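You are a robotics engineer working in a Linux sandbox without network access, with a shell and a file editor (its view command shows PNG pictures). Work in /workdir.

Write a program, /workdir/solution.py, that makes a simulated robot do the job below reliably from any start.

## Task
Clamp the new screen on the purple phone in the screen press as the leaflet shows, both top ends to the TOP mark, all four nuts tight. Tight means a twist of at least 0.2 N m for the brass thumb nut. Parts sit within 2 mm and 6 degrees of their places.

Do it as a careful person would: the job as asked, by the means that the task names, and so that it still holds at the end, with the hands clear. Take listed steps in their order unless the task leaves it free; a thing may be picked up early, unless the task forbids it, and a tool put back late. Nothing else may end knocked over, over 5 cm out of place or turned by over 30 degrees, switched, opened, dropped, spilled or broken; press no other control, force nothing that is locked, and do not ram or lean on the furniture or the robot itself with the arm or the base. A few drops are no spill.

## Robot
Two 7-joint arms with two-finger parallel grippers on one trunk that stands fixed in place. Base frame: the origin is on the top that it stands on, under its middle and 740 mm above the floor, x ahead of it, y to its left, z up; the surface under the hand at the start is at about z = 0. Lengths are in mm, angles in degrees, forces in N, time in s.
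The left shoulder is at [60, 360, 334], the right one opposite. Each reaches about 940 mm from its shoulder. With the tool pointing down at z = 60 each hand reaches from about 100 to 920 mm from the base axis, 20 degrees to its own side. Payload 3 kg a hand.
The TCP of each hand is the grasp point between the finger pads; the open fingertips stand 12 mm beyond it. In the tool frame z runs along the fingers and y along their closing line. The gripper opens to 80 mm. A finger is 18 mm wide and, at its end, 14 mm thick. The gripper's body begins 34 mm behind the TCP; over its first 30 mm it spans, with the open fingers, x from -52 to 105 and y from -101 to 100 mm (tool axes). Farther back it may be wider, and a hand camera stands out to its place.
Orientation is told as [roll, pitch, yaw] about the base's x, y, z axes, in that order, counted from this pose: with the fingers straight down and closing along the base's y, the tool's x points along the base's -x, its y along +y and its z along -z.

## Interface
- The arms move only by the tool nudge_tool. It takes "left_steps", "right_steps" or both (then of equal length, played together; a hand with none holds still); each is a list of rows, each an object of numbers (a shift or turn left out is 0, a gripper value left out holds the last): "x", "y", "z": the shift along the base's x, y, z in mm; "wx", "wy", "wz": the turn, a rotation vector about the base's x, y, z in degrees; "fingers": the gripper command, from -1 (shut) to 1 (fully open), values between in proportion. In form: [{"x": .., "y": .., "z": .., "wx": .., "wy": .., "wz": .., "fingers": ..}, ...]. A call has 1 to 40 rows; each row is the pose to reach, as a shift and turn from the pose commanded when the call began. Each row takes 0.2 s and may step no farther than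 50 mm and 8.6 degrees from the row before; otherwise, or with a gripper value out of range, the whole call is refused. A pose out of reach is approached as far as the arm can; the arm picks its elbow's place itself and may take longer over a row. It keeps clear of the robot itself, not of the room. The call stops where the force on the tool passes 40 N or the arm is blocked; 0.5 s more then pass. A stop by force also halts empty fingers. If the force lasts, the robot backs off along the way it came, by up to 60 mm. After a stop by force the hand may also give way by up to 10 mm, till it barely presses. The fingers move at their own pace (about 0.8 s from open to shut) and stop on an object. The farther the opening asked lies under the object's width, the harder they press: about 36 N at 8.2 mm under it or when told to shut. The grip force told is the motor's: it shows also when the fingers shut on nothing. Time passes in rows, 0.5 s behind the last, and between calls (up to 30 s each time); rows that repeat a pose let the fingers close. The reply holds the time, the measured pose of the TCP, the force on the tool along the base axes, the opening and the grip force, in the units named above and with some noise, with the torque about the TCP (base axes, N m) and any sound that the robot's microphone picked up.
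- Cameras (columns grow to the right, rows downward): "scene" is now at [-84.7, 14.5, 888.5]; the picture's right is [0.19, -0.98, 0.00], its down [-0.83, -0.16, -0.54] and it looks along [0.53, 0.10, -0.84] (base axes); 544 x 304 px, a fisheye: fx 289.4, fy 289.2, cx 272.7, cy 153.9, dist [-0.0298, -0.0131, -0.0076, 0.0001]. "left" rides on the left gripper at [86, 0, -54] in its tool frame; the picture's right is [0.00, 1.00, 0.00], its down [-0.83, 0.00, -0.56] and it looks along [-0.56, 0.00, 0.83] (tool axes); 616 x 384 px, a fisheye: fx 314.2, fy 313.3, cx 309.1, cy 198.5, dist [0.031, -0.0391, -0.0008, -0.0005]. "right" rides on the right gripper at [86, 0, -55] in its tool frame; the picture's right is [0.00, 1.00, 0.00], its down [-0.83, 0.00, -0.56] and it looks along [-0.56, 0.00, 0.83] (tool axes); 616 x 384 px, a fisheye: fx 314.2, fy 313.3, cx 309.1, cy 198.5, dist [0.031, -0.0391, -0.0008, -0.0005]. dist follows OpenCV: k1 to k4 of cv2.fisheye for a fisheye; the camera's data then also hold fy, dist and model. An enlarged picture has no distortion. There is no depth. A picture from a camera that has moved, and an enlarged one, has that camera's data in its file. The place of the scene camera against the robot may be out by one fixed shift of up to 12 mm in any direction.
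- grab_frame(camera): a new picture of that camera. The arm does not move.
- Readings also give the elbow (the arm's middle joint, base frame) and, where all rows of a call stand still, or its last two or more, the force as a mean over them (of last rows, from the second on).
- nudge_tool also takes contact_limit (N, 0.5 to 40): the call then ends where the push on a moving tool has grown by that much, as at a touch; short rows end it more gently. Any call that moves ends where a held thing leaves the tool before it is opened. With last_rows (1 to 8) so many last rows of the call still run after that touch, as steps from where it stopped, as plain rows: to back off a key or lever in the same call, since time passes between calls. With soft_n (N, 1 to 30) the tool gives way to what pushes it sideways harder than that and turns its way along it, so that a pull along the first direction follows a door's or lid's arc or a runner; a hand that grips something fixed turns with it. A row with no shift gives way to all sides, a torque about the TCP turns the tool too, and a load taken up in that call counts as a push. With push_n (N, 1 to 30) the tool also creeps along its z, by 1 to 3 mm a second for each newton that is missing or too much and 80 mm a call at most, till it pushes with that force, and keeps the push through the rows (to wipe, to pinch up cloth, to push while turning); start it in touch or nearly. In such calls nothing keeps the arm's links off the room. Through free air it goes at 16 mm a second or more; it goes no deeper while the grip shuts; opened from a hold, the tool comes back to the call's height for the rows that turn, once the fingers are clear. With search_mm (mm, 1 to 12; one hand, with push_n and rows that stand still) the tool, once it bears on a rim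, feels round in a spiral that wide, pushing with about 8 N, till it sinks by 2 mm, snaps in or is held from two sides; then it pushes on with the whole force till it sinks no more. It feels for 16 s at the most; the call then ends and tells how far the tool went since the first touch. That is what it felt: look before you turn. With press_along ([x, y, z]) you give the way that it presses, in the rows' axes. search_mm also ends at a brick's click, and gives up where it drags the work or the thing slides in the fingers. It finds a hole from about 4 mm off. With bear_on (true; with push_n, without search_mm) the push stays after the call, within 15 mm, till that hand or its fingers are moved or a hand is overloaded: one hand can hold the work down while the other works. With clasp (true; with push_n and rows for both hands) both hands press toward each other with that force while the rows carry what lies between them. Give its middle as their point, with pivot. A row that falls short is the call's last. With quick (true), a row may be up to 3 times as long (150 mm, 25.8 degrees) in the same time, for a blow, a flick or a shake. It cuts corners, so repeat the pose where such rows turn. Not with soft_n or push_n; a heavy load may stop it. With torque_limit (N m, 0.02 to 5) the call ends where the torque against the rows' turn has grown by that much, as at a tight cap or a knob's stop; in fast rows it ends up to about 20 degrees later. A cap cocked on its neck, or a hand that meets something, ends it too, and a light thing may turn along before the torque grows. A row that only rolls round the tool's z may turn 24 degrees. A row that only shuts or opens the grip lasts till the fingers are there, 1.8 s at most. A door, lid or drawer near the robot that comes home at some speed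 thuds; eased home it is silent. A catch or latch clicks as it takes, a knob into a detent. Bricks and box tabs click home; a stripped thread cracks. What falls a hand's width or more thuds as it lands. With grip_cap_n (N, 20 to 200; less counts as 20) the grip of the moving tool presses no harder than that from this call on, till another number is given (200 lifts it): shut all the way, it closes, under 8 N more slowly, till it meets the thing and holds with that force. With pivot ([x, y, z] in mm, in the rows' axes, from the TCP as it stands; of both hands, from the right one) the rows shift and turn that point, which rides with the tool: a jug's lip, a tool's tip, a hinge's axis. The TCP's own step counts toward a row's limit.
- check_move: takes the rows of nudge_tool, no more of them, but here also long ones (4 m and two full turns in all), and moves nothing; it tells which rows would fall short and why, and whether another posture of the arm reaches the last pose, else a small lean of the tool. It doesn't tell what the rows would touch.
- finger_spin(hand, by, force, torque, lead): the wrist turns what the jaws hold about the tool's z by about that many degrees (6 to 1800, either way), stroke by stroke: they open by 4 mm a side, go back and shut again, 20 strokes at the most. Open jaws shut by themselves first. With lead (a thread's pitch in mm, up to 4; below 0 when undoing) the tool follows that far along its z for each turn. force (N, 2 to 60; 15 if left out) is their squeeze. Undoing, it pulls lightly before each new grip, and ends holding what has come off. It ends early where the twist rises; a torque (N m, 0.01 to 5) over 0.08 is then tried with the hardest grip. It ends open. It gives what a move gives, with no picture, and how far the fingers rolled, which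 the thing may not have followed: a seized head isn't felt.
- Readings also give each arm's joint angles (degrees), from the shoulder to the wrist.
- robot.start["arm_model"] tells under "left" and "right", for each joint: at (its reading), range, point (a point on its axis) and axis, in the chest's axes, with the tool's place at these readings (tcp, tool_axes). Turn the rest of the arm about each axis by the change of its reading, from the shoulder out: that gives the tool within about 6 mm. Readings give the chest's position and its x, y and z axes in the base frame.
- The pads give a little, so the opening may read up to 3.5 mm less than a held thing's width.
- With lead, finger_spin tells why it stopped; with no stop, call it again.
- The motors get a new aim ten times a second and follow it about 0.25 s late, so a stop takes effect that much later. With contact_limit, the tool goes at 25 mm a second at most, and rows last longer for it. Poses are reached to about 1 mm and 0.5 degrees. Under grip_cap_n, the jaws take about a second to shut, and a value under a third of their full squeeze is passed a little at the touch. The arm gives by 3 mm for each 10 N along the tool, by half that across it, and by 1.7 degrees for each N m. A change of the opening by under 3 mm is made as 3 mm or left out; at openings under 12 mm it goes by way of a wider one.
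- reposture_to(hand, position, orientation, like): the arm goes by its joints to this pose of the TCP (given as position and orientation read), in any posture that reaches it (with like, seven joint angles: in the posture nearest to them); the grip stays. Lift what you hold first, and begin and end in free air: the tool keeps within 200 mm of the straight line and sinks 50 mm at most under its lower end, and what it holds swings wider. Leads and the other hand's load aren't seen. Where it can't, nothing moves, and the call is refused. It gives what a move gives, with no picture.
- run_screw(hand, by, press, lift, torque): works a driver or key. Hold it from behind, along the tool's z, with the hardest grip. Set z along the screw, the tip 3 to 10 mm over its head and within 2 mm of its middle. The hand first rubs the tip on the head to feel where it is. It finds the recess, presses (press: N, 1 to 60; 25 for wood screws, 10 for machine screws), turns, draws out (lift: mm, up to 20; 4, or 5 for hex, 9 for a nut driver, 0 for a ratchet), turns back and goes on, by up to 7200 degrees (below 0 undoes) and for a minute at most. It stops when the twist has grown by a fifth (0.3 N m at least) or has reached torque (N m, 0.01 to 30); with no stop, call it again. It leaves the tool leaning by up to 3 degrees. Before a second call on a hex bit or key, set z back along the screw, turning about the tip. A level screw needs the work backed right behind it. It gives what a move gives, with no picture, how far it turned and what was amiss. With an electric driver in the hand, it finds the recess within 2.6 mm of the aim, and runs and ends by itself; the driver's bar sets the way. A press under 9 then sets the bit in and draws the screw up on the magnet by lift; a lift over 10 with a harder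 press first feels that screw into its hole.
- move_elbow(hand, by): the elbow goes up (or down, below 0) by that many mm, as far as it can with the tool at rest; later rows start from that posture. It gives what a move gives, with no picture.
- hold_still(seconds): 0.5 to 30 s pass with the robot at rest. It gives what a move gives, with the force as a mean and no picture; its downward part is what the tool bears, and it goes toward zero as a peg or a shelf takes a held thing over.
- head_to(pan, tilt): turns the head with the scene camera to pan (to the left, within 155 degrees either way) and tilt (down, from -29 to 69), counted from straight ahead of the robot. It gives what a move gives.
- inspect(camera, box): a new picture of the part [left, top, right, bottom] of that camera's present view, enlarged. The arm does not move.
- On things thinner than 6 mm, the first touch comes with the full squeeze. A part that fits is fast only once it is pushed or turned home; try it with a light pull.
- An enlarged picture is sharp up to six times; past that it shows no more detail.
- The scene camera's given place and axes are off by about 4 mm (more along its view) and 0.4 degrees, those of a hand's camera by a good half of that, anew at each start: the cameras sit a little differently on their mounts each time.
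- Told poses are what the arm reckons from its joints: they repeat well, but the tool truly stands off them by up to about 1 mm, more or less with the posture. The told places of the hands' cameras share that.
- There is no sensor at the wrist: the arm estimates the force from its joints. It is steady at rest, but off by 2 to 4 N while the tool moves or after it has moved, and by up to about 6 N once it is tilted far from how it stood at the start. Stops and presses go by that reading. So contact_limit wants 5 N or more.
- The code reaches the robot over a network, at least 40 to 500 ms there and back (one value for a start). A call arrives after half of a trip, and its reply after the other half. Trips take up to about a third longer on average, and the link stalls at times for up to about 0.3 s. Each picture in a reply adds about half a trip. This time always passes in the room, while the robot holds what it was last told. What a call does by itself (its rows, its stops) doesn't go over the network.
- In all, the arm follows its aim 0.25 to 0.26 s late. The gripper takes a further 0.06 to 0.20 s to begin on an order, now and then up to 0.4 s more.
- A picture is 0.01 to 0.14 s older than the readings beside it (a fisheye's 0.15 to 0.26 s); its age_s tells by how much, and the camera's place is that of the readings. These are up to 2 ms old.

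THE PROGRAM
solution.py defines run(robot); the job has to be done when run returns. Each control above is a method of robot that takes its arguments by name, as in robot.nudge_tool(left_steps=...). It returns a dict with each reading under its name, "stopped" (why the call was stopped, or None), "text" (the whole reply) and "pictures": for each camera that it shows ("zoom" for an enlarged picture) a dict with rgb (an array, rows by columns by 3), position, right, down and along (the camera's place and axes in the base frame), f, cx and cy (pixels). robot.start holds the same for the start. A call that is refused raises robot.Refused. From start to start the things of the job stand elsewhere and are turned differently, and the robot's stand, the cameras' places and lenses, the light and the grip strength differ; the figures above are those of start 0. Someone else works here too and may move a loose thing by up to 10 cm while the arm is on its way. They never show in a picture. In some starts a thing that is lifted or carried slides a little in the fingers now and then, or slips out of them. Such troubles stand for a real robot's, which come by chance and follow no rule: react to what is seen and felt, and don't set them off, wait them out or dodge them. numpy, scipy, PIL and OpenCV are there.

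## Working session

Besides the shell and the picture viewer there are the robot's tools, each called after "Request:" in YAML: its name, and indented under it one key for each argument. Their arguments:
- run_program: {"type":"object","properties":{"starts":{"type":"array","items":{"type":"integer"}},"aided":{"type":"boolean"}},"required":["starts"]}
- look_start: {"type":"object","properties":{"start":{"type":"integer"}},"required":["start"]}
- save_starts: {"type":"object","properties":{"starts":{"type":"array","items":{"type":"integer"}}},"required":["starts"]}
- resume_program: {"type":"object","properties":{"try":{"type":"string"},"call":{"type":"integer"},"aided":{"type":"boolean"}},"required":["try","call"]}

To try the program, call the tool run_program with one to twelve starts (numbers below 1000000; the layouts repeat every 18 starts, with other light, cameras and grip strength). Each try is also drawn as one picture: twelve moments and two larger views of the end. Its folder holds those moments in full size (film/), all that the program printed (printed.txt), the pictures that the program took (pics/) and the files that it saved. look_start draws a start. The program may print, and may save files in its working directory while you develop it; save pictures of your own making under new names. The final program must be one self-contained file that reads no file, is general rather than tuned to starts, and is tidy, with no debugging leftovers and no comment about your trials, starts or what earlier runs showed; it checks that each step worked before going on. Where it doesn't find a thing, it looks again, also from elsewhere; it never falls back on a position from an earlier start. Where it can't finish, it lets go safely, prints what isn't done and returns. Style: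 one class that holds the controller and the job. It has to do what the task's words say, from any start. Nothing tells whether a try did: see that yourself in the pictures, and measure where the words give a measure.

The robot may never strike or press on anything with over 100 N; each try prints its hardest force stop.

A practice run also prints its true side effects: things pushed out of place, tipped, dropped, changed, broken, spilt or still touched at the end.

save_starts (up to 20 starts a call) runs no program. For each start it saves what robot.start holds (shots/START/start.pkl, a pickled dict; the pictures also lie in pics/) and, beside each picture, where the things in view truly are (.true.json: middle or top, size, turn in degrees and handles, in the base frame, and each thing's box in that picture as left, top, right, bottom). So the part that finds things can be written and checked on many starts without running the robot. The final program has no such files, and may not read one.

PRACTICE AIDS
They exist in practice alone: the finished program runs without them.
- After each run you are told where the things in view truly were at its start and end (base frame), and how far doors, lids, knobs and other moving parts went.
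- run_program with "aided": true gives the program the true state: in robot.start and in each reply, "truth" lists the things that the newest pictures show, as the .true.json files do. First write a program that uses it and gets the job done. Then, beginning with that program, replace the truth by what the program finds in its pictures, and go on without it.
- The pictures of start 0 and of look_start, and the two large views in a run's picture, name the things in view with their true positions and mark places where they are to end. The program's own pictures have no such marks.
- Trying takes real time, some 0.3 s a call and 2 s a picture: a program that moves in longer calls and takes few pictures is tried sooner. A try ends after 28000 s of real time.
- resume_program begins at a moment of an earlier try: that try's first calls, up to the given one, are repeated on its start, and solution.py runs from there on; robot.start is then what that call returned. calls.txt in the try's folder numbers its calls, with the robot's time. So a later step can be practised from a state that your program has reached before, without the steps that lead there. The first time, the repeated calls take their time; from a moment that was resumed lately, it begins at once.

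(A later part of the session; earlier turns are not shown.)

```bash
cd /workdir && sed -n 1,480p job.py
```

```text
from vis import *
# ------------------------------------------------------------------------------------ hands and arms

HANDS = {'left': 1, 'right': -1}
DOWN = turn(y=180)
TIP = 12.3  # the fingertips stand this far beyond the TCP


def tool_pose(place, yaw=0., pitch=0., roll=0.):
    return shift(*place) @ turn(z=yaw) @ turn(y=pitch) @ turn(x=roll) @ DOWN


def raised(pose, by):
    return moved(pose, UP * by)


def backed(pose, by):
    return pose @ shift(z=-by)


def grip_width(kind, grasp):
    return SIZE[kind][2 if abs(grasp[2, 1]) > 0.7 else 1]


def yaw_and_lean(pose):
    lean = unit(np.cross(-UP, pose[:3, 2])) * angle(-UP, pose[:3, 2])
    return heading(-(turn(*-lean) @ pose)[:3, 0]), lean


def grid(xs, ys, zs, radius):
    return np.array(list(itertools.product(xs, ys, zs, [radius])), float)


@functools.cache
def hand_balls(opening):
    """The hand as small balls (x, y, z, radius) in the tool frame."""
    balls = [grid(np.linspace(-9, 9, 5), side * (opening / 2 + np.linspace(0, np.interp(z, (-22, -6), (26, 14)), 4)), [z], 2 * (z < -6))
             for side in (-1, 1) for z in (TIP, 7, 2, -3, -9, -15, -22, -29)]
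    balls += [grid(np.linspace(-20, 20, 5), np.linspace(-96, 96, 21), [-39], 5),
              grid((-22, 22), np.linspace(-92, 92, 11), (-60, -90), 10),
              grid((-47, -36), (-11, 0, 11), (-45, -60, -75), 5)]
    balls += [grid([x], (-14, 0, 14), [z], 6) for x, z in ((92, -53), (98, -60), (104, -68), (92, -75), (80, -60), (60, -75))]
    balls += [grid([x * np.cos(a)], [x * np.sin(a)], [z], 25) for a in np.arange(12) * np.pi / 6
              for x, z in ((65, -125), (30, -170), (45, -215), (30, -260))]
    return np.concatenate(balls)


def part_balls(kind, pose):
    length, width, height, _ = SIZE[kind]
    radius = min(height / 2, 5)
    balls = grid(*[np.linspace(radius - s / 2, s / 2 - radius, int(s / 8) + 2) for s in (length, width, height)], radius)
    return np.c_[apply(pose, balls[:, :3]), balls[:, 3]]


def finger_solids(pose, opening):
    return [box((-9, 9), side * (opening / 2 + np.array([0.5, out])), zs, 0, pose)
            for side in (-1, 1) for out, zs in ((14, (-6, TIP)), (24, (-34, -6)))]


def clearance(poses, balls, solids):
    """The least gap between the balls, at any of the poses, and the solids."""
    points = np.concatenate([apply(pose, balls[:, :3]) for pose in poses])
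    radii, gap = np.tile(balls[:, 3], len(poses)), 15.
    for solid in solids:
        reach = np.abs(solid[0][:3, :3]) @ solid[1] + 40
        near = (np.abs(points - place_of(solid[0])) < reach).all(1)
        if near.any():
            gap = min(gap, (distance(solid, points[near]) - radii[near]).min())
    return gap


def crowding(gap):
    """What a narrow gap adds to the cost of a plan."""
    return np.interp(gap, (0, 1.4, 3, 8), (4, 1, 0.3, 0)) if gap > 0.4 else np.inf


def overhang(kind, grasp, pose):
    """How far the fingertips reach below a part that they hold in a pose."""
    return height_span(kind, pose)[0] - min(apply(pose @ grasp, (x, 0, TIP))[2] for x in (-9, 9))


# ------------------------------------------------------------------------------------------- the job

# The steps of the leaflet: each part, and the seat of its middle in the press's frame.
STEPS = ([('phone', shift(z=4)), ('screen', shift(z=9)), ('pad', shift(z=15))]
         + [('sleeve', shift(x, y, PLATE_TOP + 11)) for x, y in STUDS]
         + [('bar', shift(x, 0, PLATE_TOP + 27) @ turn(z=90)) for x in (38, -38)]
         + [('washer', shift(x, y, PLATE_TOP + 33.5)) for x, y in STUDS]
         + [('nut', shift(x, y, PLATE_TOP + 42.5)) for x, y in STUDS])
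# How high over a part's underside the fingertips may end, the best first.
TIP_HEIGHT = {'phone': (1.5,), 'screen': (-0.8, 0.5), 'pad': (2, 5), 'sleeve': (11, 15), 'bar': (2, 5),
              'washer': (-1, 0.8), 'nut': (3, 7, 10.5)}
# The pitches of the tool, and its places along the part, with which a part can be put in its seat.
DIRECT_GRASPS = {'phone': ((0, 12, -12), (0, 12, -12, 21, -21)), 'screen': ((0,), (0, 12, -12, 21, -21)),
                 'pad': ((0, 15, -15, 30), (0, 20, -20)), 'sleeve': ((0, 15, -15, 30), (0,)), 'nut': ((0,), (0,)),
                 'bar': ((0, 15, -15, 30, -30), (0, 20, -20, 38, -38)), 'washer': ((0, 12, -12, 18, -18, 25, -25), (0,))}
PARKED = {'left': tool_pose((370, 365, 630)), 'right': tool_pose((370, -360, 660))}
NUT_GRIP = 8.5  # the height of the TCP over the middle of a nut that it turns
JAW_GAP = 3.5  # between each open finger and the part
STANDS, STAND_TOP = {'phone': (55, 25), 'screen': (55, 25), 'washer': (4.5, 12.5)}, 10  # what these parts are laid out on
TABLE = (290, 0), (350, 560)  # the middle and the half sizes of the area that is searched
SPOTS = [np.array([x, y, 10]) for y in (-420, -250, -80, 80, 250, 420) for x in (200, 410)]  # where the hands search
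TRAVEL_FLOOR = 34  # no loose part stands higher
TRIES = 8


class ScreenClamping:
    """Steers the two arms and does the job. A step that fails raises RuntimeError and is tried again."""

    def __init__(self, robot):
        self.robot, self.reading = robot, dict(robot.start)
        self.lens = {name: make_camera(picture) for name, picture in robot.start['pictures'].items()}
        self.aim = {hand: self.tool(hand) for hand in HANDS}  # the commanded poses, from which rows are counted
        self.mount = {hand: inverse(self.tool(hand)) @ self.lens[hand].pose for hand in HANDS}
        self.shoulder = {hand: np.add(robot.start['chest position'], robot.start['arm_model'][hand]['point'][1])
                         for hand in HANDS}
        self.mount_error = {hand: np.eye(4) for hand in HANDS}
        self.scene_error = np.eye(4)
        self.press = self.mat = self.leaflet = None  # the mat's frame is that of the press as first seen
        self.press_seen_by = {}
        self.parts, self.stands = [], []
        self.barred = {hand: [] for hand in HANDS}  # poses that the arm has turned out not to reach
        self.hand = None  # the hand at work; the other one is parked
        self.held = self.grasp = None  # the part in it, and the tool's pose in that part's frame
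        self.press_lost = False
        self.upset = False  # whether a part may have come to lie in its seat unseen

    # -------------------------------------------------------------------------------------- controls

    def call(self, control, **arguments):
        reply = getattr(self.robot, control)(**arguments)
        self.reading.update(reply)
        return reply

    def tool(self, hand=None):
        hand = hand or self.hand
        roll, pitch, yaw = self.reading[hand + '_orientation']
        return tool_pose(self.reading[hand + '_position'], yaw, pitch, roll)

    def opening(self):
        return self.reading[self.hand + '_grip_width']

    def rows(self, poses, **extra):
        start, rotation, rows = self.aim[self.hand], np.zeros(3), []
        for pose in poses:
            short = rotation_between(start, pose)
            rotation = min((short, short - 360 * unit(short)), key=lambda way: np.linalg.norm(way - rotation))
            step = map(float, (*place_of(pose) - place_of(start), *rotation))
            rows.append(dict(zip(('x', 'y', 'z', 'wx', 'wy', 'wz'), step), **extra))
        return {self.hand + '_steps': rows}

    def follow(self, poses, opening=None, **options):
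        """Moves the tool through the poses; returns why it was stopped, if it was."""
        fingers = {} if opening is None else {'fingers': min(opening / 40 - 1, 1.)}
        stopped = self.call('nudge_tool', **self.rows(poses, **fingers), **options)['stopped']
        way = [self.aim[self.hand], *poses]
        self.aim[self.hand] = self.tool() if stopped else poses[-1]
        if stopped and "row's line" in stopped:
            line_of_rows = [moved(a, share * (b - a)[:3, 3]) for a, b in zip(way, poses) for share in np.linspace(0, 1, 20)]
            self.aim[self.hand] = min(line_of_rows, key=lambda pose: np.linalg.norm((pose - self.tool())[:3, 3]))
        return stopped

    def set_fingers(self, opening, **options):
        self.follow([self.aim[self.hand]], opening, **options)

    def zoom(self, name, place, radius):
        """An enlarged picture round a place."""
        lens = self.lens[name] if name == 'scene' else posed(self.lens[name], self.tool(name) @ self.mount[name])
        size = np.array(lens.image.shape[1::-1])
        half = min(radius * lens.focus[0] / np.linalg.norm(place - place_of(lens.pose)), size[1] / 2)
        middle = np.clip(project(lens, place), half, size - half)
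        camera = make_camera(self.call('inspect', camera=name, box=[int(v) for v in (*middle - half, *middle + half)])['pictures']['zoom'])
        return posed(camera, self.scene_error @ camera.pose if name == 'scene' else camera.pose @ self.mount_error[name])

    # ---------------------------------------------------------------------------- the room, as known

    def floor_at(self, place):
        return MAT_TOP if distance(mat_solid(self.mat), np.r_[place[:2], 1.5]) < 0 else 0

    def things(self, without=None):
        """The solids that stand on the table, apart from the robot."""
        solids = [] if self.leaflet is None else [leaflet_solid(self.leaflet)]
        if self.press is not None:
            solids += press_solids(self.press)
        return solids + [part_solid(part.kind, part.pose) for part in self.parts if part is not without and part is not self.held]

    def obstacles(self, without=None):
        solids = self.things(without) + self.stands + ROBOT_FEET + ROBOT_UPRIGHTS + [box((-300, 900), (-900, 900), (-200, 0))]
        return solids if self.mat is None else solids + [mat_solid(self.mat), *peg_solids(self.mat)]

    def seated_solids(self):
        return [part_solid(part.kind, part.pose) for part in self.parts if part.seated]

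    def floors(self, kind, near, place):
        """The heights on which a part at a place may rest; from afar a stand cannot be told from the mat."""
        heights = {STAND_TOP} if kind in STANDS else set()
        if near or not heights:
            heights.add(self.floor_at(place))
        for solid in press_solids(self.press)[:1] + self.seated_solids():
            if distance(solid, np.r_[place[:2], solid[0][2, 3]]) < 20:
                heights.add(round(solid[0][2, 3] + solid[1][2]))
        return sorted(heights)

    # --------------------------------------------------------------------------------------- motion

    def arm_bearing(self, hand, pose):
        """The direction in which the arm points, and the yaw of the tool counted on from the middle of the wrist's range."""
        bearing = heading(apply(pose, (0, 0, -207)) - self.shoulder[hand])
        middle = bearing - 45 * HANDS[hand]
        return bearing, middle, wrap(yaw_and_lean(pose)[0] - middle)

    def strain(self, hand, pose):
        """How near its limits the arm is in a pose: 0 at ease, 1 and over beyond them."""
        bearing, _, twist = self.arm_bearing(hand, pose)
        outward = np.cross(np.cross(pose[:3, 2], turn(z=bearing)[:3, 0]), pose[:3, 2])
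        wrist = apply(pose, (0, 0, -207)) - 88 * unit(outward) - self.shoulder[hand]
        span = np.clip(np.linalg.norm(wrist), 70, 719)
        beside = np.linalg.norm((apply(pose, (0, 0, -250)) - self.shoulder[hand] * (1, -1, 1))[:2])  # from the other shoulder
        strains = [(abs(twist) - 100) / 55, (span - 640) / 76, (300 - span) / (60 if hand == 'left' else 110), (235 - beside) / 60]
        if hand == 'left':  # its elbow swings out toward the wall where the upper arm leans back
            lean = angle(wrist, UP) - np.degrees(np.arccos(np.clip((span ** 2 - 47600) / (653 * span), -1, 1))) - 14.6
            strains.append(316 * np.sin(np.radians(lean)) * np.sin(np.radians(bearing)) / 45)
        return max(0, *strains)

    def between(self, start, goal, step=40, twist=8):
        """The poses on the straight way, turning as the wrist's range allows."""
        ends = [np.r_[place_of(pose), sum(self.arm_bearing(self.hand, pose)[1:]), yaw_and_lean(pose)[1]] for pose in (start, goal)]
        way = ends[1] - ends[0]
        count = int(max(np.linalg.norm(way[:3]) / step, np.hypot(way[3], np.linalg.norm(way[4:]) * 1.1) / twist)) + 1
        return [shift(*p[:3]) @ turn(*p[4:]) @ turn(z=p[3]) @ DOWN for p in np.linspace(*ends, count + 1)[1:]]

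    def in_reach(self, poses):
        """Asks the robot whether the arm can follow the poses."""
        picked = [poses[i] for i in np.unique(np.linspace(0, len(poses) - 1, 40).round().astype(int))]
        return self.hand + ' hand would fall short' not in self.robot.check_move(**self.rows(picked))

    def routes(self, goal):
        """Ways to the goal that keep clear of everything known, the simplest first."""
        start, solids = self.aim[self.hand], self.obstacles() + [box((-300, 900), (-900, 900), (0, TRAVEL_FLOOR))]
        balls = np.concatenate([hand_balls(round(self.opening())),
                                part_balls(self.held.kind, inverse(self.grasp)) if self.held else hand_balls(80)])
        hub = np.array([390, -40 * HANDS[self.hand], 160])
        stops = [start, raised(start, max(130 - start[2, 3], 1)), moved(start, hub - place_of(start)),
                 moved(goal, hub - place_of(goal)), raised(goal, max(130 - goal[2, 3], 1)), goal]
        margin = min(8, *[clearance([pose], balls, solids) - 1 for pose in (start, goal)])
        limit = max(1, self.strain(self.hand, start) + 0.05)

        @functools.cache
        def leg(i, j):
            poses = self.between(stops[i], stops[j], 15, 6)
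            return max(self.strain(self.hand, pose) for pose in poses) < limit and clearance(poses, balls, solids) >= margin

        for count in range(5):
            for vias in itertools.combinations(range(1, 5), count):
                legs = list(zip((0, *vias), (*vias, 5)))
                if all(leg(*ends) for ends in legs):
                    yield [pose for i, j in legs for pose in self.between(stops[i], stops[j])]

    def raise_elbow(self):
        self.call('move_elbow', hand=self.hand, by=250)

    def tuck_elbow(self):
        """Keeps the elbow from swinging far out or in; returns how many rows may be played before the next look at it."""
        elbow = self.reading[self.hand + '_elbow'] - self.shoulder[self.hand]
        outward = HANDS[self.hand] * elbow @ turn(z=self.arm_bearing(self.hand, self.tool())[0])[:3, 1]
        if abs(outward) > 150 or self.hand == 'left' and outward > 40 and elbow[1] > -30:
            self.raise_elbow()
        return int(np.clip((425 - self.reading['left_elbow'][1]) / 18, 4, 20)) if self.hand == 'left' else 20

    def play(self, poses, opening=None):
        left = list(poses)
        while left:
            count = self.tuck_elbow() if len(poses) > 4 else 20
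            stopped = self.follow(left[:count] + left[-1:] * 2 * (count >= len(left)), opening)
            del left[:count]
            if stopped:
                raise RuntimeError('a move was ' + stopped)
        lag = place_of(self.tool()) - place_of(poses[-1])
        if np.linalg.norm(lag) > 6:
            raise RuntimeError('the arm fell short')
        if len(poses) > 3:  # after a longer free move the tool stands close to its aim, so the record of that is set right
            self.aim[self.hand] = moved(poses[-1], 0.4 * lag, 0.4 * rotation_between(poses[-1], self.tool()))

    def try_travel(self, goal, opening=None, then=()):
        """Goes to the goal and on through further poses, if there is a way; returns whether there was."""
        for poses in itertools.islice(self.routes(goal), 4):
            if self.in_reach([*poses, *then]):
                self.play([*poses, *then], opening)
                return True
        return False

    def travel(self, goal, opening=None, then=()):
        if not self.try_travel(goal, opening, then):
            raise RuntimeError('there is no free way for the %s hand' % self.hand)

    def glide(self, goal, step=20):
        self.play(self.between(self.aim[self.hand], goal, step))

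    def feel_down(self, goal, step=2., force=8):
        """Goes slowly to the goal, unless something is touched; returns the height that is left."""
        poses = self.between(self.aim[self.hand], goal, step)
        for first in range(0, len(poses), 40):
            if self.follow(poses[first:first + 40], contact_limit=force):
                break
        return self.tool()[2, 3] - goal[2, 3]

    def gate(self):
        """The pose through which the hand leaves and enters its parking place."""
        return tool_pose((460, self.shoulder[self.hand][1], 270))

    def park(self):
        if self.hand:
            self.travel(self.gate())
            self.glide(PARKED[self.hand], 45)
            self.raise_elbow()
            self.hand = None

    def use(self, hand):
        if hand != self.hand:
            self.park()
            self.hand = hand
            self.glide(self.gate(), 45)

    # --------------------------------------------------------------------------------------- seeing

    def overview(self, pan):
        """Pictures of the whole table from the head."""
        self.park()
        self.call('head_to', pan=pan, tilt=66)
        self.lens['scene'] = make_camera(self.call('grab_frame', camera='scene')['pictures']['scene'])
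        return [self.zoom('scene', np.array([290, y, 0]), 275) for y in (0, 260, -260)]

    def get_bearings(self):
        """Finds the press, the leaflet and the parts."""
        for self.hand in sorted(HANDS, key=lambda hand: -abs(self.tool(hand)[1, 3])):
            self.park()
        for pan in (0, 15, -15):
            cameras = self.overview(pan)
            found = [hit for camera in cameras for hit in detect(camera, 'press', *TABLE)]
            leaflet, score = locate(self.lens['scene'], 'leaflet', [shift(500) @ turn(z=yaw) for yaw in range(-12, 13, 3)],
                                    220, (20, 20, 1, .5, .5, 5))
            if found and score > SEEN:
                break
        else:
            raise RuntimeError('the press or the leaflet is not to be seen')
        seen = levelled(max(found, key=lambda hit: hit[1])[0])
        self.leaflet, self.press = leaflet, seen
        self.calibrate('right')
        self.press = self.mat = self.press_seen_by['right']
        self.scene_error = self.press @ inverse(seen @ turn(z=180 * (self.press[:3, 0] @ seen[:3, 0] < 0)))
        cameras = [posed(camera, self.scene_error @ camera.pose) for camera in cameras]
        leaflet = moved(self.scene_error @ leaflet, -UP * self.scene_error[2, 3])
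        self.leaflet = fit(cameras, 'leaflet', leaflet, 8, (20, 20, .5, .3, .3, 5))[0]
        for camera in cameras:
            self.take_stock(camera, *TABLE)
        return True

    def calibrate(self, hand):
        """Looks at the press from three sides, to measure it and how the hand's camera really sits."""
        self.use(hand)
        cameras, presses = [], []
        above = tool_pose(place_of(self.press) + (0, 0, 125))
        middle = self.arm_bearing(hand, above)[1]
        for twists in ((-85, -60, -40), (0, 15, -15), (85, 60, 40)):
            if not any(self.try_travel(moved(above, rotation=UP * (middle + twist)), 80) for twist in twists):
                continue
            camera = self.zoom(hand, place_of(self.press), 115)
            guesses = [shift(*self.press[:2, 3], BED_TOP + z) @ turn(z=heading(self.press[:3, 0]) + yaw)
                       for z in (-5, 0, 5) for yaw in (-2, 0, 2)]
            press, score = locate(camera, 'press', guesses, 25, (10, 10, 10, 2, 2, 3), self.seated_solids())
            if score > SEEN:
                cameras.append(camera)
                presses.append(press)
        if len(cameras) < 2:
            raise RuntimeError('the %s hand does not see the press' % hand)
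        error, press = hand_eye(cameras, presses, self.seated_solids())
        if not self.press_seen_by:
            press = press @ max((np.eye(4), turn(z=180)), key=lambda way: sum(map(lettering, cameras, presses @ way)))
        self.mount_error[hand], self.press_seen_by[hand] = error, press

    def use_calibrated(self, hand):
        if hand not in self.press_seen_by:
            self.calibrate(hand)
        self.use(hand)

    def occluders(self, near):
        fingers = finger_solids(self.tool(), self.opening()) if near else []
        return [leaflet_solid(self.leaflet), *ROBOT_FEET, *press_solids(self.press)[1:], *self.seated_solids(), *fingers]

    def take_stock(self, camera, centre, half):
        """Brings the list of loose parts up to date from a picture; returns those that it shows."""
        near = place_of(camera.pose)[2] < 500
        occluders = self.occluders(near)
        for kind in ('phone', 'screen', 'pad', 'bar', 'nut', 'sleeve', 'washer'):
            if not self.wanted(kind):
                continue
            floors = functools.partial(self.floors, kind, near)
            bed = [box((-59, 59), (-26, 26), (-1, 0), 0, self.press)] * (kind in ('screen', 'washer'))
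            hits = detect(camera, kind, centre, half, floors, occluders + bed)
            for part in self.loose(kind) if near else ():
                place = place_of(part.pose)
                if in_view(camera, place, occluders):
                    part.score *= 0.7
                    if all(np.linalg.norm(place - place_of(pose)) > 4 or score < SURE for pose, score in hits):
                        hits.append(locate(camera, kind, [part.pose], 10, NEAR, occluders))
                        hits.append(find_part(camera, kind, place, 10, heading(part.pose[:3, 0]) + YAWS, floors(place), occluders))
            for pose, score in sorted(hits, key=lambda hit: hit[1]):
                if score > (SURE if near else SEEN):
                    self.note(kind, pose, score, camera)
            occluders += [part_solid(kind, part.pose) for part in self.loose(kind) if kind not in ROUND or part.camera is camera]
        return [part for part in self.parts if part.camera is camera]

    def note(self, kind, pose, score, camera):
        """Enters a sighting in the list of parts, which keeps the surest of each kind."""
        near = place_of(camera.pose)[2] < 500
        pose = at_rest(camera, kind, pose, self.floors(kind, near, place_of(pose)), near)
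        twins = [part for part in self.parts if part.kind == kind and np.linalg.norm((part.pose - pose)[:2, 3]) < 13]
        if any(twin.seated or twin.score > score and not near for twin in twins):
            return
        for twin in twins:
            self.forget(twin)
        self.parts.append(SimpleNamespace(kind=kind, pose=pose, score=score + 0.1 * near, seated=False, camera=camera))
        for part in sorted(self.loose(kind), key=lambda part: -part.score)[self.wanted(kind):]:
            self.forget(part)
        if near and kind in STANDS and abs(height_span(kind, pose)[0] - STAND_TOP) < 0.1:
            (x, y), foot = STANDS[kind], moved(self.mat, (*(pose - self.mat)[:2, 3], -BED_TOP))
            self.stands = [stand for stand in self.stands if np.linalg.norm((stand[0] - pose)[:2, 3]) > 15]
            self.stands.append(box((-x, x), (-y, y), (0, STAND_TOP), 0, foot))

    def wanted(self, kind):
        return sum(step[0] == kind for step in STEPS) - sum(part.kind == kind and part.seated for part in self.parts)

    def loose(self, kind):
        return [part for part in self.parts if part.kind == kind and not part.seated and part is not self.held]

    def forget(self, part):
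        self.parts = [other for other in self.parts if other is not part]

    def viewpoints(self, hand, place, height, like=None):
        """Poses from which a hand's camera looks at a place, the easiest first."""
        found = []
        for yaw, (pitch, roll) in itertools.product(range(0, 360, 15), ((0, 0), (20, 0), (-20, 0), (0, 20), (0, -20), (40, 0))):
            pose = tool_pose(place, yaw, pitch, roll) @ shift(z=-height)
            strain = self.strain(hand, pose)
            if strain < 1:
                away = 0 if like is None else np.linalg.norm(rotation_between(like, pose)) / 90
                found.append((strain ** 2 + away + np.hypot(pitch, roll) / 30, pose))
        balls, solids = hand_balls(80), self.obstacles()
        return (pose for _, pose in sorted(found, key=lambda item: item[0]) if clearance([pose], balls, solids) > 8)

    def look_at(self, place, height, radius, like=None):
        """A picture of a place by the hand at work."""
        for pose in itertools.islice(self.viewpoints(self.hand, place, height, like), 0, 24, 3):
            if self.try_travel(pose, 80):
                return self.zoom(self.hand, place, radius)
        raise RuntimeError('the %s hand finds no place to look from' % self.hand)

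    def examine(self, part, like):
        """Looks closely at a loose part and its neighbours; returns the part as it lies now."""
        place, (height, radius) = place_of(part.pose), (95, 60) if part.kind in ROUND else (120, 90)
        shown = self.take_stock(self.look_at(place, height, radius, like), place, 1.3 * radius)
        for other in sorted(shown, key=lambda other: np.linalg.norm(place_of(other.pose) - place)):
            if other.kind == part.kind and np.linalg.norm(place_of(other.pose) - place) < 25:
                return other
        self.forget(part)
        self.look_around(place)
        raise RuntimeError('the %s is not where it was' % part.kind)

    def look_around(self, place):
        self.take_stock(self.look_at(place, 190, 150, self.tool()), place, 190)

    def easier_hand(self, place):
        return min(HANDS, key=lambda hand: min(self.strain(hand, tool_pose(place + 100 * UP, yaw)) for yaw in range(0, 360, 45))
                   + 0.3 * (hand != self.hand))

    def search(self, kind):
        """Looks for a kind of part from the head, and then from the hands, spot by spot."""
        for part in self.parts:
            part.score *= 0.8
        for pan in (0, -25, 25):
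```

```bash
cd /workdir && sed -n 481,949p job.py
```

```text
            for camera in self.overview(pan):
                self.take_stock(camera, *TABLE)
            if self.loose(kind):
                return
        for place in [place_of(self.press), *SPOTS]:
            self.use_calibrated(self.easier_hand(place))
            with contextlib.suppress(RuntimeError):
                self.look_around(place)
            if self.loose(kind):
                return
        raise RuntimeError('no %s is to be found' % kind)

    # ------------------------------------------------------------------------------------- planning

    def room_for(self, kind, grasp, pose, solids):
        """The least gap that the open hand has at a part, coming in or lifting it."""
        tool = pose @ grasp
        poses = [tool, raised(tool, 15), raised(tool, 40)] + [backed(tool, by) for by in (15, 40) if tool[2, 2] > -0.99]
        return clearance(poses, hand_balls(grip_width(kind, grasp) + 2 * JAW_GAP), solids)

    def is_barred(self, hand, pose):
        marks = (0, 0, -250), (0, 100, -50)
        return any(np.abs(apply(pose, marks) - apply(other, marks)).max() < 12 for other in self.barred[hand])

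    def plans(self, part, options, hands=HANDS):
        """The options (cost, grasp, where the part may be put) that a hand has room and reach for, the cheapest first."""
        solids, queue, order = self.obstacles(part), [], itertools.count()

        def offer(cost, check, *choice):
            if cost < np.inf:
                heapq.heappush(queue, (cost, next(order), check, choice))

        def effort(hand, pose, lift):
            strain = max(self.strain(hand, raised(pose, z)) for z in (0, lift))
            return strain ** 2 if strain < 1 else np.inf

        def check_pick(cost, hand, grasp, targets):
            if self.held or not self.is_barred(hand, part.pose @ grasp):
                gap = 15 if self.held else self.room_for(part.kind, grasp, part.pose, solids)
                offer(cost + crowding(gap), choose_targets, hand, grasp, targets)

        def choose_targets(cost, hand, grasp, targets):
            for target in targets:
                twist = angle(target[:3, :3] @ grasp[:3, 0], part.pose[:3, :3] @ grasp[:3, 0])
                offer(cost + effort(hand, target @ grasp, 70) + twist / 2000, check_put, hand, grasp, target)

        def check_put(cost, hand, grasp, target):
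            gap = self.room_for(part.kind, grasp, raised(target, max(overhang(part.kind, grasp, target) + 0.5, 1.5)), solids)
            offer(cost + crowding(gap), None, hand, grasp, target)

        for hand, (cost, grasp, targets) in itertools.product(hands, options):
            change = 0.4 * (hand != self.hand) + 0.4 * (hand not in self.press_seen_by)
            offer(cost + change + (0 if self.held else effort(hand, part.pose @ grasp, 45)), check_pick, hand, grasp, targets)
        while queue:
            cost, _, check, choice = heapq.heappop(queue)
            if check:
                check(cost, *choice)
                continue
            hand, grasp, target = choice
            if not self.is_barred(hand, target @ grasp) and (self.held or not self.is_barred(hand, part.pose @ grasp)):
                yield SimpleNamespace(cost=cost, part=part, hand=hand, grasp=grasp, target=target, direct=False)

    def grasps(self, kind, pitches, offsets, on_edge=False):
        """(cost, grasp) for the ways to take a part from its upper side."""
        height = SIZE[kind][1 if on_edge else 2]
        tips = (height - 7,) if on_edge else TIP_HEIGHT[kind]
        for (rank, tip), yaw, pitch, along in itertools.product(
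                enumerate(tips), range(0, 360, 15 if kind in ROUND else 180), pitches, offsets):
            corner = 0 if kind == 'washer' else 9 * np.sin(np.radians(abs(pitch)))  # a washer touches the pads' middle only
            z = tip - height / 2 + TIP * np.cos(np.radians(pitch)) + corner
            yield 0.8 * rank + abs(pitch) / 15 + abs(along) / 30, tool_pose((along, 0, z), yaw, pitch)

    def direct_plans(self, part, seat):
        """Plans by which the part goes straight to its seat."""
        kind = part.kind
        step = 30 if kind in ROUND else 360 if kind in MARKINGS else 180
        targets = [self.press @ seat @ turn(z=yaw) for yaw in range(0, 360, step)]
        options = [(cost, grasp, targets) for cost, grasp in self.grasps(kind, *DIRECT_GRASPS[kind]) if part.pose[2, 2] > 0.7]
        for plan in self.plans(part, options):
            plan.direct = True
            yield plan

    def free_places(self, part, lean):
        """Poses in which a part may be set down in the open, leaning so (a turn in its own frame)."""
        solids = self.things(part) + self.stands + peg_solids(self.mat) + ROBOT_FEET
        spots = apply(self.mat, list(itertools.product(range(-300, 301, 15), range(-180, 166, 15), [6 - BED_TOP])))
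        room = np.min([distance(solid, spots) for solid in solids], 0)
        merit = np.minimum(room, 55) - 0.08 * np.linalg.norm(spots - (380, 0, 0), axis=1)
        edge, poses, used = distance(mat_solid(self.mat @ shift(z=5)), spots * (1, 1, 0) + UP * 6.5), [], []
        merit[(room < SIZE[part.kind][1] / 2 + 10) | (edge > 0) & (edge < SIZE[part.kind][1] / 2 + 10)] = -np.inf
        for spot in spots[np.argsort(-merit)[:np.isfinite(merit).sum()]]:
            if len(used) < 6 and all(np.linalg.norm(spot - other) > 70 for other in used):
                floor = self.floor_at(spot)
                for yaw in range(0, 360, 30):
                    pose = shift(*spot[:2], floor - height_span(part.kind, lean)[0]) @ turn(z=yaw) @ lean
                    balls = part_balls(part.kind, pose)
                    inside = distance(mat_solid(self.mat), balls[:, :3] * (1, 1, 0) + UP * 1.5) < 0
                    if (inside == (floor > 0)).all() and clearance([np.eye(4)], balls, solids) > 8:
                        poses.append(pose)
                        used += [spot] * (not used or used[-1] is not spot)
        return poses

    def round_options(self, part):
        """Ways to set down a round part that does not stand upright: nearer to upright, or else as it lies."""
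        kind, pose = part.kind, part.pose
        tilt, floor = angle(pose[:3, 2], UP), height_span(kind, pose)[0]
        rest, leans = (90, (0, 5, 10)) if tilt > 130 else (0, (0, 7, 14, 20))
        places = {lean: self.free_places(part, turn(y=lean)) for lean in (tilt, *np.add(rest, leans))}
        for spin in range(0, 360, 30 if tilt > 170 else 360):
            frame = pose @ turn(z=-spin)
            for way, pitch in itertools.product((0, 180), range(-50, 51, 5)):
                tool = tool_pose(place_of(pose), heading(frame[:3, 1]) - 90 + way, pitch)
                depth = (floor + 1.2 + 9 * abs(tool[2, 0]) - pose[2, 3]) / -tool[2, 2] + TIP
                if depth < TIP - 2:
                    grasp = inverse(pose) @ backed(tool, max(depth, 3))
                    for lean, targets in places.items():
                        cost = abs(pitch) / 60 + (5 if lean == tilt else (lean - rest) / 10)
                        yield cost, grasp, [target @ turn(z=spin) for target in targets]
        if kind == 'sleeve':  # by its ends
            for way, pitch, aside in itertools.product((90, 270), (0, 15, -15, 30), (0, 4, -4)):
                tool = tool_pose((*pose[:2, 3], floor + 1.5 + TIP + 9 * abs(np.sin(np.radians(pitch)))), heading(pose[:3, 2]) + way, pitch)
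                yield 5 + abs(pitch) / 30 + abs(aside) / 8, inverse(pose) @ tool @ shift(x=aside), places[tilt]

    def staging_plans(self, part):
        """Plans by which a part that lies badly is set down in the open, so that it comes to rest as it should."""
        kind, pose, options = part.kind, part.pose, []
        offsets = (0,) if kind in ROUND else (0, 22, -22, 44, -44) + (58, -58) * (kind == 'bar')
        if kind in ROUND and pose[2, 2] < 0.9:
            options = list(self.round_options(part))
        elif kind in ('bar', 'pad') and pose[2, 2] < 0.7:
            side = turn(x=90 * np.sign(pose[2, 1]))
            for roll in (34, 31):
                targets = [target for way in (1, -1) for target in self.free_places(part, side @ turn(x=way * roll))]
                options += [(cost + 34 - roll, inverse(side) @ grasp, targets)
                            for cost, grasp in self.grasps(kind, (0, 15, -15, 30), offsets, True)]
        if pose[2, 2] > 0.7:
            targets = self.free_places(part, np.eye(4))
            options += [(cost, grasp, targets) for cost, grasp in self.grasps(kind, (0, 15, -15, 30, -30, 42, -42), offsets)]
        return self.plans(part, [(cost + 5, grasp, targets) for cost, grasp, targets in options])

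    def plans_for(self, part, seat):
        yield from self.direct_plans(part, seat)
        yield from self.staging_plans(part)

    def feasible(self, plan):
        """Asks the robot whether the arm at work reaches the poses of a plan, and bars one that it does not."""
        for pose in [plan.part.pose @ plan.grasp] * (not self.held) + [plan.target @ plan.grasp]:
            above = raised(pose, 70)
            ways = itertools.islice(self.routes(above), 2)
            if not any(self.in_reach(way + self.between(above, pose, 25)) for way in ways):
                self.barred[plan.hand].append(pose)
                return False
        return True

    # ------------------------------------------------------------------------------------- handling

    def sight_again(self, part):
        """Checks from just above a part that it still lies there, and measures it from both pictures."""
        kind, free = part.kind, 0.02 if part.kind in ROUND else 1.5
        camera = self.zoom(self.hand, place_of(part.pose), 0.6 * SIZE[kind][0] + 20)
        hiding = finger_solids(self.tool(), self.opening()) + self.things(part)
        pose, _ = fit([part.camera, camera], kind, part.pose, 3.5, (3, 3, 3, free, free, free), hiding)
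        if fit([camera], kind, pose, 1.5, (1, 1, .3, .1, .1, .3), hiding)[1] < 0.45:
            raise RuntimeError('the %s has moved' % kind)
        part.pose = on_floor(part.camera, kind, pose, self.floors(kind, True, place_of(pose)), 2.5)
        return part.pose

    def pick(self, plan):
        part, pose = plan.part, plan.part.pose @ plan.grasp
        top = max(height_span(part.kind, part.pose)[1] + 6, TRAVEL_FLOOR) + TIP + 3 - pose[2, 3]
        self.travel(backed(pose, top / -pose[2, 2] + 8), grip_width(part.kind, plan.grasp) + 2 * JAW_GAP, [backed(pose, top)])
        pose = self.sight_again(part) @ plan.grasp
        if self.feel_down(pose, 2) > 2:
            raise RuntimeError('a finger met something beside the ' + part.kind)
        self.set_fingers(0, grip_cap_n=22 if part.kind in ('screen', 'pad') else 200)
        self.held, self.grasp = part, inverse(part.pose) @ self.tool()
        self.check_grip()
        in_press = distance(press_solids(self.press)[0], place_of(part.pose) * (1, 1, 0)) < 1
        self.glide(raised(pose, max(top + 10, in_press * (BED_TOP + STUD_TOP + 8 - height_span(part.kind, part.pose)[0]))), 10)

    def grips(self):
        return -5 < self.opening() - grip_width(self.held.kind, self.grasp) < 2

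    def check_grip(self):
        if not self.grips():
            raise RuntimeError('the %s is not in the fingers' % self.held.kind)

    def sight_in_hand(self, camera):
        """Measures how the held part sits in the fingers."""
        kind, frame = self.held.kind, self.tool() @ DOWN
        camera, fingers = posed(camera, inverse(frame) @ camera.pose), finger_solids(DOWN, self.opening())
        expected, spread = DOWN @ inverse(self.grasp), (4, 2, 3, 1, 6, 1)
        poses = [moved(expected, UP * z, (0, pitch, 0)) for z in (0, -3, 3) for pitch in (0, -4, 4, -9, 9, -16, 16)]
        pose, score = fit([camera], kind, expected, 2, (4, 2, 3, .2, .4 if kind in ROUND else 3, 1), fingers)
        slid, better = locate(camera, kind, poses, 12, spread, fingers)
        if max(score, better) < SEEN:
            raise RuntimeError('the %s is not to be seen in the fingers' % kind)
        if better > score + 0.08:
            pose = slid
        if kind in ROUND:  # its distance is the least sure: within that doubt it is taken not to have slid sideways
            sight = unit(place_of(pose) - place_of(camera.pose))
            pose = moved(pose, sight * np.clip((expected[0, 3] - pose[0, 3]) / sight[0], -2.5, 2.5))
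        self.grasp = inverse(pose) @ DOWN

    def sight_press(self, camera, reach=30):
        """The press, as this picture shows it; where it has moved, the records follow."""
        known, hiding = self.press_seen_by[self.hand], finger_solids(self.tool(), self.opening())
        if self.held:
            hiding.append(part_solid(self.held.kind, self.tool() @ inverse(self.grasp)))
        press, score = fit([camera], 'press', known, 2.5, (1.5, 1.5, 1, .2, .2, .4), hiding + self.seated_solids())
        if score < 0.6:
            poses = [moved(known, rotation=UP * yaw) for yaw in np.arange(-10, 11) * reach / 30]
            found, _ = locate(camera, 'press', poses, reach, (5, 5, 1, .2, .2, 2), hiding)
            loads = [(found @ inverse(known) @ pose, *shape) for pose, *shape in self.seated_solids()]
            press, score = max((press, score), fit([camera], 'press', found, 2, (2, 2, 1, .2, .2, 1), hiding + loads),
                               key=lambda result: result[1])
        if score < 0.45:
            self.press_lost = True
            raise RuntimeError('the press is not where it was')
        self.press_lost = False
        change = moved(levelled(press), UP * (known - press)[2, 3]) @ inverse(known)
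        if np.abs(change @ known @ shift(52, 38) - known @ shift(52, 38))[:2, 3].max() > 1.5 or np.abs(press - known)[:2, 3].max() > 1.5:
            self.press = change @ self.press
            self.press_seen_by = {hand: change @ pose for hand, pose in self.press_seen_by.items()}
            for part in self.parts:
                part.pose = change @ part.pose if part.seated else part.pose
        return press

    def seat_part(self, seat):
        """Lowers the held part to its seat."""
        kind = self.held.kind
        underside = seat[2, 3] - SIZE[kind][2] / 2
        entry = max((STUD_TOP if kind in BORE else GUIDE_TOP) - underside, 0)
        goal = self.press_seen_by[self.hand] @ seat @ self.grasp
        above = raised(goal, STUD_TOP + 12 - underside)
        self.travel(above, then=self.between(above, raised(goal, entry + 12), 10))
        for _ in range(4):
            self.check_grip()
            camera = self.zoom(self.hand, apply(self.tool(), (0, 0, 25)), 110)
            self.sight_in_hand(camera if kind not in ROUND else self.zoom(self.hand, apply(self.tool(), (0, 0, 10)), 30))
            target = self.sight_press(camera) @ seat
            self.play([raised(target @ self.grasp, entry + z) for z in (12, 8, 4)])
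            if self.lower(target):
                return
            self.glide(raised(self.aim[self.hand], (target @ self.grasp - self.tool())[2, 3] + entry + 12), 10)
        raise RuntimeError('the %s does not go down to its seat' % kind)

    def lower(self, target):
        """Feels the held part down to its seat; returns whether it is home."""
        kind, goal = self.held.kind, target @ self.grasp
        home = goal[2, 3] + max(overhang(kind, self.grasp, target), 0)  # the fingertips may land first
        for attempt in range(4):
            self.feel_down(moved(goal, UP * (home - goal[2, 3] - 1.5)), 1.5, 12 if attempt else 8)
            self.check_grip()
            gap = self.tool()[2, 3] - home
            rise = self.rise_of_top_end() if kind in MARKINGS else 0
            if abs(rise) > 2:  # that end is caught on the guides
                goal = moved(goal, -np.sign(rise) * 1.1 * target[:3, 0] * (attempt % 2 == 0))
                self.play([moved(goal, UP * (self.tool()[2, 3] - goal[2, 3] + 2))])
                continue
            if gap < (1.6 if kind in BORE else 2.5):
                return True
            self.follow([self.aim[self.hand]], push_n=8, search_mm=3 if kind in BORE else 2, press_along=[0, 0, -1])
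            self.aim[self.hand] = self.tool()
            goal = moved(goal, (*(self.tool() - goal)[:2, 3], 0))
            if kind in BORE and self.tool()[2, 3] < home + 2.3:
                return True
            if self.tool()[2, 3] > home + gap - 1.5:
                break
        return False

    def rise_of_top_end(self):
        """How much higher the held part's top end is than its other end."""
        self.sight_in_hand(self.zoom(self.hand, apply(self.tool(), (0, 0, 12)), 110))
        return (self.tool() @ inverse(self.grasp))[2, 0] * SIZE[self.held.kind][0]

    def set_down(self, target):
        goal = target @ self.grasp
        top = TRAVEL_FLOOR + 10
        self.travel(raised(goal, top), then=self.between(raised(goal, top), raised(goal, 14), 10))
        self.feel_down(raised(goal, -1), 1.5, 6)
        self.let_go()

    def let_go(self):
        self.set_fingers(grip_width(self.held.kind, self.grasp) + 2 * JAW_GAP)
        self.held.pose, self.held = self.tool() @ inverse(self.grasp), None
        self.back_out()

    def back_out(self):
        clear = backed(self.aim[self.hand], 25)
        self.play(self.between(self.aim[self.hand], clear, 7) + self.between(clear, raised(clear, max(95 - clear[2, 3], 1)), 15))

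    def unwind(self):
        """Rolls the open hand back from near the end of the wrist's range."""
        excess = HANDS[self.hand] * (self.reading[self.hand + '_joint angles'][6] + 45)
        if abs(excess) > 90:
            self.play([self.aim[self.hand] @ turn(z=roll) for roll in np.linspace(0, 0.6 * excess, 14)[1:]])

    def spin(self, seat, height):
        """Turns the nut between the fingers, which stands that high over its seat; returns whether it has become tight."""
        for _ in range(6):
            if not self.held:
                place = apply(self.press_seen_by[self.hand] @ seat, (0, 0, height + NUT_GRIP))
                self.feel_down(tool_pose(place, yaw_and_lean(self.tool())[0]), 2)
            self.held = None
            reply = self.call('finger_spin', hand=self.hand, by=720, force=15, torque=TORQUE, lead=PITCH)
            self.aim[self.hand] = self.tool()
            self.unwind()
            height = max(height - reply.get('fingers rolled', 0) / 360 * PITCH, 0)
            if reply['stopped']:
                break
        self.back_out()
        return 'torque asked' in (reply['stopped'] or '')

    def sight_seat(self, kind, seat, others):
        """How a part lies against its seat (None where there is none), past the other seated parts."""
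        target = self.press_seen_by[self.hand] @ seat
        camera = self.look_at(place_of(target), 85 if kind in ROUND else 115, 50 if kind in ROUND else 110, self.tool())
        if kind not in ROUND:
            target = self.sight_press(camera) @ seat
        hiding = press_solids(self.press)[1:] + [part_solid(part.kind, part.pose) for part in others]
        pose, score = max((fit([camera], kind, raised(target, z), 2.5, (2, 2, 2, 3, 3, 3), hiding)
                           for z in ((0, 3, 6) if kind == 'nut' else (0,))), key=lambda result: result[1])
        if score * min(1, 0.3 + colour_share(camera, kind, pose, hiding)) > SURE:
            return inverse(target) @ pose

    def confirm(self, kind, seat):
        """Looks whether a part sits in a seat, and enters it in the list if so."""
        error = self.sight_seat(kind, seat, [part for part in self.parts if part.seated])
        if error is None or angle(error[:3, 2], UP) > 5:
            return False
        aside, over = np.linalg.norm(error[:2, 3]), error[2, 3]
        if aside > (1.4 if kind == 'pad' else 2.5) or abs(heading(error[:3, 0])) > 3.5 or over > (THREAD_RUN + 2 if kind == 'nut' else 3):
            return False
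        pose = self.press @ seat
        self.parts = [part for part in self.parts if part.kind != kind or np.linalg.norm((part.pose - pose)[:2, 3]) > 13]
        self.parts.append(SimpleNamespace(kind=kind, pose=pose, score=1, seated=True, camera=None))
        return True

    def fetch(self, kind, seat):
        """Picks up a part of a kind; returns the plan for it."""
        if not self.loose(kind):
            self.search(kind)
        parts = self.loose(kind)
        plans = [plan for part in parts for plan in itertools.islice(self.direct_plans(part, seat), 1)]
        plans = plans or [plan for part in parts for plan in itertools.islice(self.staging_plans(part), 1)]
        plan = min(plans, key=lambda plan: plan.cost - 3 * plan.part.score, default=None)
        part = plan.part if plan else max(parts, key=lambda part: part.score)
        hand = plan.hand if plan else self.easier_hand(place_of(part.pose))
        for _ in range(3):
            self.use_calibrated(hand)
            part = self.examine(part, plan and plan.part.pose @ plan.grasp)
            plan = next((plan for plan in itertools.islice(self.plans_for(part, seat), 30)
                         if plan.hand != hand or self.feasible(plan)), None)
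            if not plan:
                break
            if plan.hand == hand:
                self.pick(plan)
                return plan
            hand = plan.hand
        raise RuntimeError('there is no way to take the ' + kind)

    def install(self, kind, seat):
        """Takes a part one stage on; returns whether it is in its seat now."""
        if self.upset and self.hand and self.confirm(kind, seat):
            return True
        self.upset = False
        plan = self.fetch(kind, seat)
        if not plan.direct:
            self.set_down(plan.target)
            return False
        seat = inverse(self.press) @ plan.target
        self.seat_part(raised(seat, THREAD_RUN * (kind == 'nut')))
        if kind == 'nut':
            plan.part.pose, self.upset = plan.target, True
            self.spin(seat, THREAD_RUN)
        else:
            self.let_go()
        if not self.confirm(kind, seat):
            print('the %s does not sit in its place yet' % kind)
            return False
        self.upset = False
        return True

    def tighten(self, seat):
        """Tries a nut once more; returns whether it is down and tight."""
        place = place_of(self.press @ seat)
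        others = [part for part in self.parts if part.seated and np.linalg.norm(place_of(part.pose) - place) > 1]
        self.use_calibrated(self.easier_hand(place))
        before = self.sight_seat('nut', seat, others)
        if before is None:
            raise RuntimeError('a nut is not to be seen on its stud')
        height = before[2, 3] * (before[2, 3] > 1.5)
        over = tool_pose(apply(self.press_seen_by[self.hand] @ seat, (0, 0, 30 + NUT_GRIP)))
        over = moved(over, rotation=UP * self.arm_bearing(self.hand, over)[1])
        self.travel(over, 40, [raised(over, -10)])
        return self.spin(seat, height) and height == 0

    def look_for_dropped(self, part):
        """Finds a part that has left the fingers at about its listed pose."""
        kind, place = part.kind, place_of(part.pose)
        self.forget(part)
        place[2] = self.floors(kind, True, place)[-1] + 5
        camera = self.look_at(place, 150, 150, self.tool())
        self.take_stock(camera, place, 190)
        yaws, occluders = heading(part.pose[:3, 0]) + np.arange(-30, 31, 5), self.occluders(True)
        for offset in sorted(itertools.product((-50, 0, 50), (-50, 0, 50), [0]), key=np.linalg.norm):
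            if len(self.loose(kind)) == self.wanted(kind):
                break
            pose, score = find_part(camera, kind, place + offset, 27, yaws, self.floors(kind, True, place + offset), occluders)
            if score > 0.75:
                self.note(kind, pose, score, camera)

    def recover(self):
        """Empties the hand after a mishap and brings it up."""
        if self.hand is None:
            return
        self.aim[self.hand], dropped = self.tool(), None
        if self.held and not self.grips():
            dropped, self.held = self.held, None
            dropped.pose = self.tool() @ inverse(self.grasp)
            self.set_fingers(self.opening() + 2 * JAW_GAP)
        start = self.tool()
        for clear in (raised(start, max(125 - start[2, 3], 5)), backed(start, 50), moved(start, (30, 0, 50))):
            if self.in_reach(self.between(start, clear, 8)):
                self.glide(clear, 8)
                break
        if dropped:
            self.upset = distance(press_solids(self.press)[0], place_of(dropped.pose) * (1, 1, 0)) < 20
            self.look_for_dropped(dropped)
        elif self.held:
            plans = self.plans(self.held, [(0, self.grasp, self.free_places(self.held, np.eye(4)))], [self.hand])
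            plan = next(filter(self.feasible, itertools.islice(plans, 10)), None)
            self.set_down(plan.target if plan and self.held.kind not in MARKINGS else self.held.pose)
        if self.press_lost:
            self.sight_press(self.look_at(place_of(self.press), 200, 200), 110)

    def persist(self, action, *arguments):
        """Repeats an action till it reports success; returns whether it did."""
        troubled = False
        for _ in range(TRIES):
            try:
                if troubled:
                    self.recover()
                troubled = False
                if action(*arguments):
                    return True
            except (RuntimeError, self.robot.Refused) as trouble:
                print(trouble)
                troubled = True
        return False

    def agenda(self):
        return ([('find the press and the parts', self.get_bearings)]
                + [('fit the ' + kind, self.install, kind, seat) for kind, seat in STEPS]
                + [('tighten the nut', self.tighten, seat) for kind, seat in STEPS if kind == 'nut'])

    def run(self):
        agenda = self.agenda()
        while agenda and self.persist(*agenda[0][1:]):
            agenda.pop(0)
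        for action in [self.recover] * bool(agenda) + [self.park]:
            self.persist(lambda: action() or True)
        undone = ['%s (%d)' % (task, len(list(items))) for task, items in itertools.groupby(item[0] for item in agenda)]
        print('Not done: ' + ', '.join(undone) if undone else 'The screen is clamped and all four nuts are tight.')


def run(robot):
    ScreenClamping(robot).run()
```

```bash
cd /workdir && ls runs | tail -30; ls runs/018_start13/*.pkl runs/018_start16/*.pkl runs/018_start1/*.pkl runs/018_start15/*.pkl| tr '\n' ' '; nproc; cat t20.py | head -40
```

```text
009_start10
009_start9
010_start10
010_start9
011_start10
012_start10
012_start16
012_start7
012_start9
013_start10
013_start16
013_start9
014_start10
014_start16
014_start9
015_start1
015_start10
015_start16
015_start9
016_start10
017_start10
018_start1
018_start11
018_start13
018_start15
018_start16
018_start2
018_start3
018_start9
019_start1
runs/018_start1/state_0.pkl runs/018_start1/state_21.pkl runs/018_start1/state_48.pkl runs/018_start1/state_49.pkl runs/018_start1/state_50.pkl runs/018_start1/state_51.pkl runs/018_start1/state_52.pkl runs/018_start1/state_53.pkl runs/018_start1/state_54.pkl runs/018_start1/state_55.pkl runs/018_start1/state_56.pkl runs/018_start1/state_57.pkl runs/018_start1/state_58.pkl runs/018_start1/state_59.pkl runs/018_start1/state_60.pkl runs/018_start1/state_61.pkl runs/018_start1/state_62.pkl runs/018_start1/state_63.pkl runs/018_start13/state_0.pkl runs/018_start13/state_118.pkl runs/018_start13/state_138.pkl runs/018_start13/state_159.pkl runs/018_start13/state_162.pkl runs/018_start13/state_166.pkl runs/018_start13/state_170.pkl runs/018_start13/state_174.pkl runs/018_start13/state_178.pkl runs/018_start13/state_182.pkl runs/018_start13/state_186.pkl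 runs/018_start13/state_190.pkl runs/018_start13/state_191.pkl runs/018_start13/state_21.pkl runs/018_start13/state_40.pkl runs/018_start13/state_51.pkl runs/018_start13/state_78.pkl runs/018_start13/state_97.pkl runs/018_start15/state_0.pkl runs/018_start15/state_21.pkl runs/018_start15/state_24.pkl runs/018_start15/state_52.pkl runs/018_start15/state_53.pkl runs/018_start15/state_54.pkl runs/018_start15/state_55.pkl runs/018_start15/state_56.pkl runs/018_start15/state_57.pkl runs/018_start15/state_58.pkl runs/018_start15/state_59.pkl runs/018_start15/state_60.pkl runs/018_start15/state_61.pkl runs/018_start15/state_62.pkl runs/018_start15/state_63.pkl runs/018_start15/state_64.pkl runs/018_start15/state_65.pkl runs/018_start15/state_66.pkl runs/018_start16/state_0.pkl runs/018_start16/state_119.pkl runs/018_start16/state_139.pkl runs/018_start16/state_160.pkl runs/018_start16/state_179.pkl runs/018_start16/state_190.pkl runs/018_start16/state_21.pkl runs/018_start16/state_214.pkl runs/018_start16/state_249.pkl runs/018_start16/state_269.pkl runs/018_start16/state_289.pkl runs/018_start16/state_311.pkl runs/018_start16/state_338.pkl runs/018_start16/state_371.pkl runs/018_start16/state_398.pkl runs/018_start16/state_40.pkl runs/018_start16/state_410.pkl runs/018_start16/state_435.pkl runs/018_start16/state_445.pkl runs/018_start16/state_457.pkl runs/018_start16/state_472.pkl runs/018_start16/state_473.pkl runs/018_start16/state_474.pkl runs/018_start16/state_475.pkl runs/018_start16/state_476.pkl runs/018_start16/state_477.pkl runs/018_start16/state_478.pkl runs/018_start16/state_479.pkl runs/018_start16/state_480.pkl runs/018_start16/state_481.pkl runs/018_start16/state_482.pkl runs/018_start16/state_484.pkl runs/018_start16/state_59.pkl runs/018_start16/state_78.pkl runs/018_start16/state_98.pkl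 2
import sys,re,glob,numpy as np
rows=[]
for f in glob.glob('runs/01[5-8]_start*/log.txt'):
  for l in open(f):
    m=re.search(r'#(\d+) t\d+ (\w+) ([lr]) .*?p\[(.*?)\] o\[(.*?)\].*el\[(.*?)\] q7=(-?\d+)',l)
    if not m: continue
    p=eval(m[4]); o=eval(m[5]); e=np.array(eval(m[6])); q=int(m[7]); s=1 if m[3]=='l' else -1
    if p[2]>200: continue
    b=np.degrees(np.arctan2(p[1]-360*s,p[0]-60)); tw=(o[2]-(b-45*s)+180)%360-180
    side=(e[:2]-(60,360*s))@np.array([-np.sin(np.radians(b)),np.cos(np.radians(b))])*s
    rows.append((s,tw*s,side,np.hypot(p[0]-60,p[1]-360*s),e[1]*s,q))
r=np.array(rows)
for s in(1,-1):
    print('hand',s,' twist: outward offset of elbow (min,med,max) n')
    for lo in range(-120,120,30):
        x=r[(r[:,0]==s)&(r[:,1]>=lo)&(r[:,1]<lo+30)]
        if len(x): print('  ',lo,np.percentile(x[:,2],[0,50,100]).round(),len(x),'r',x[:,3].min().round(),x[:,3].max().round(),'max y',x[:,4].max())
```

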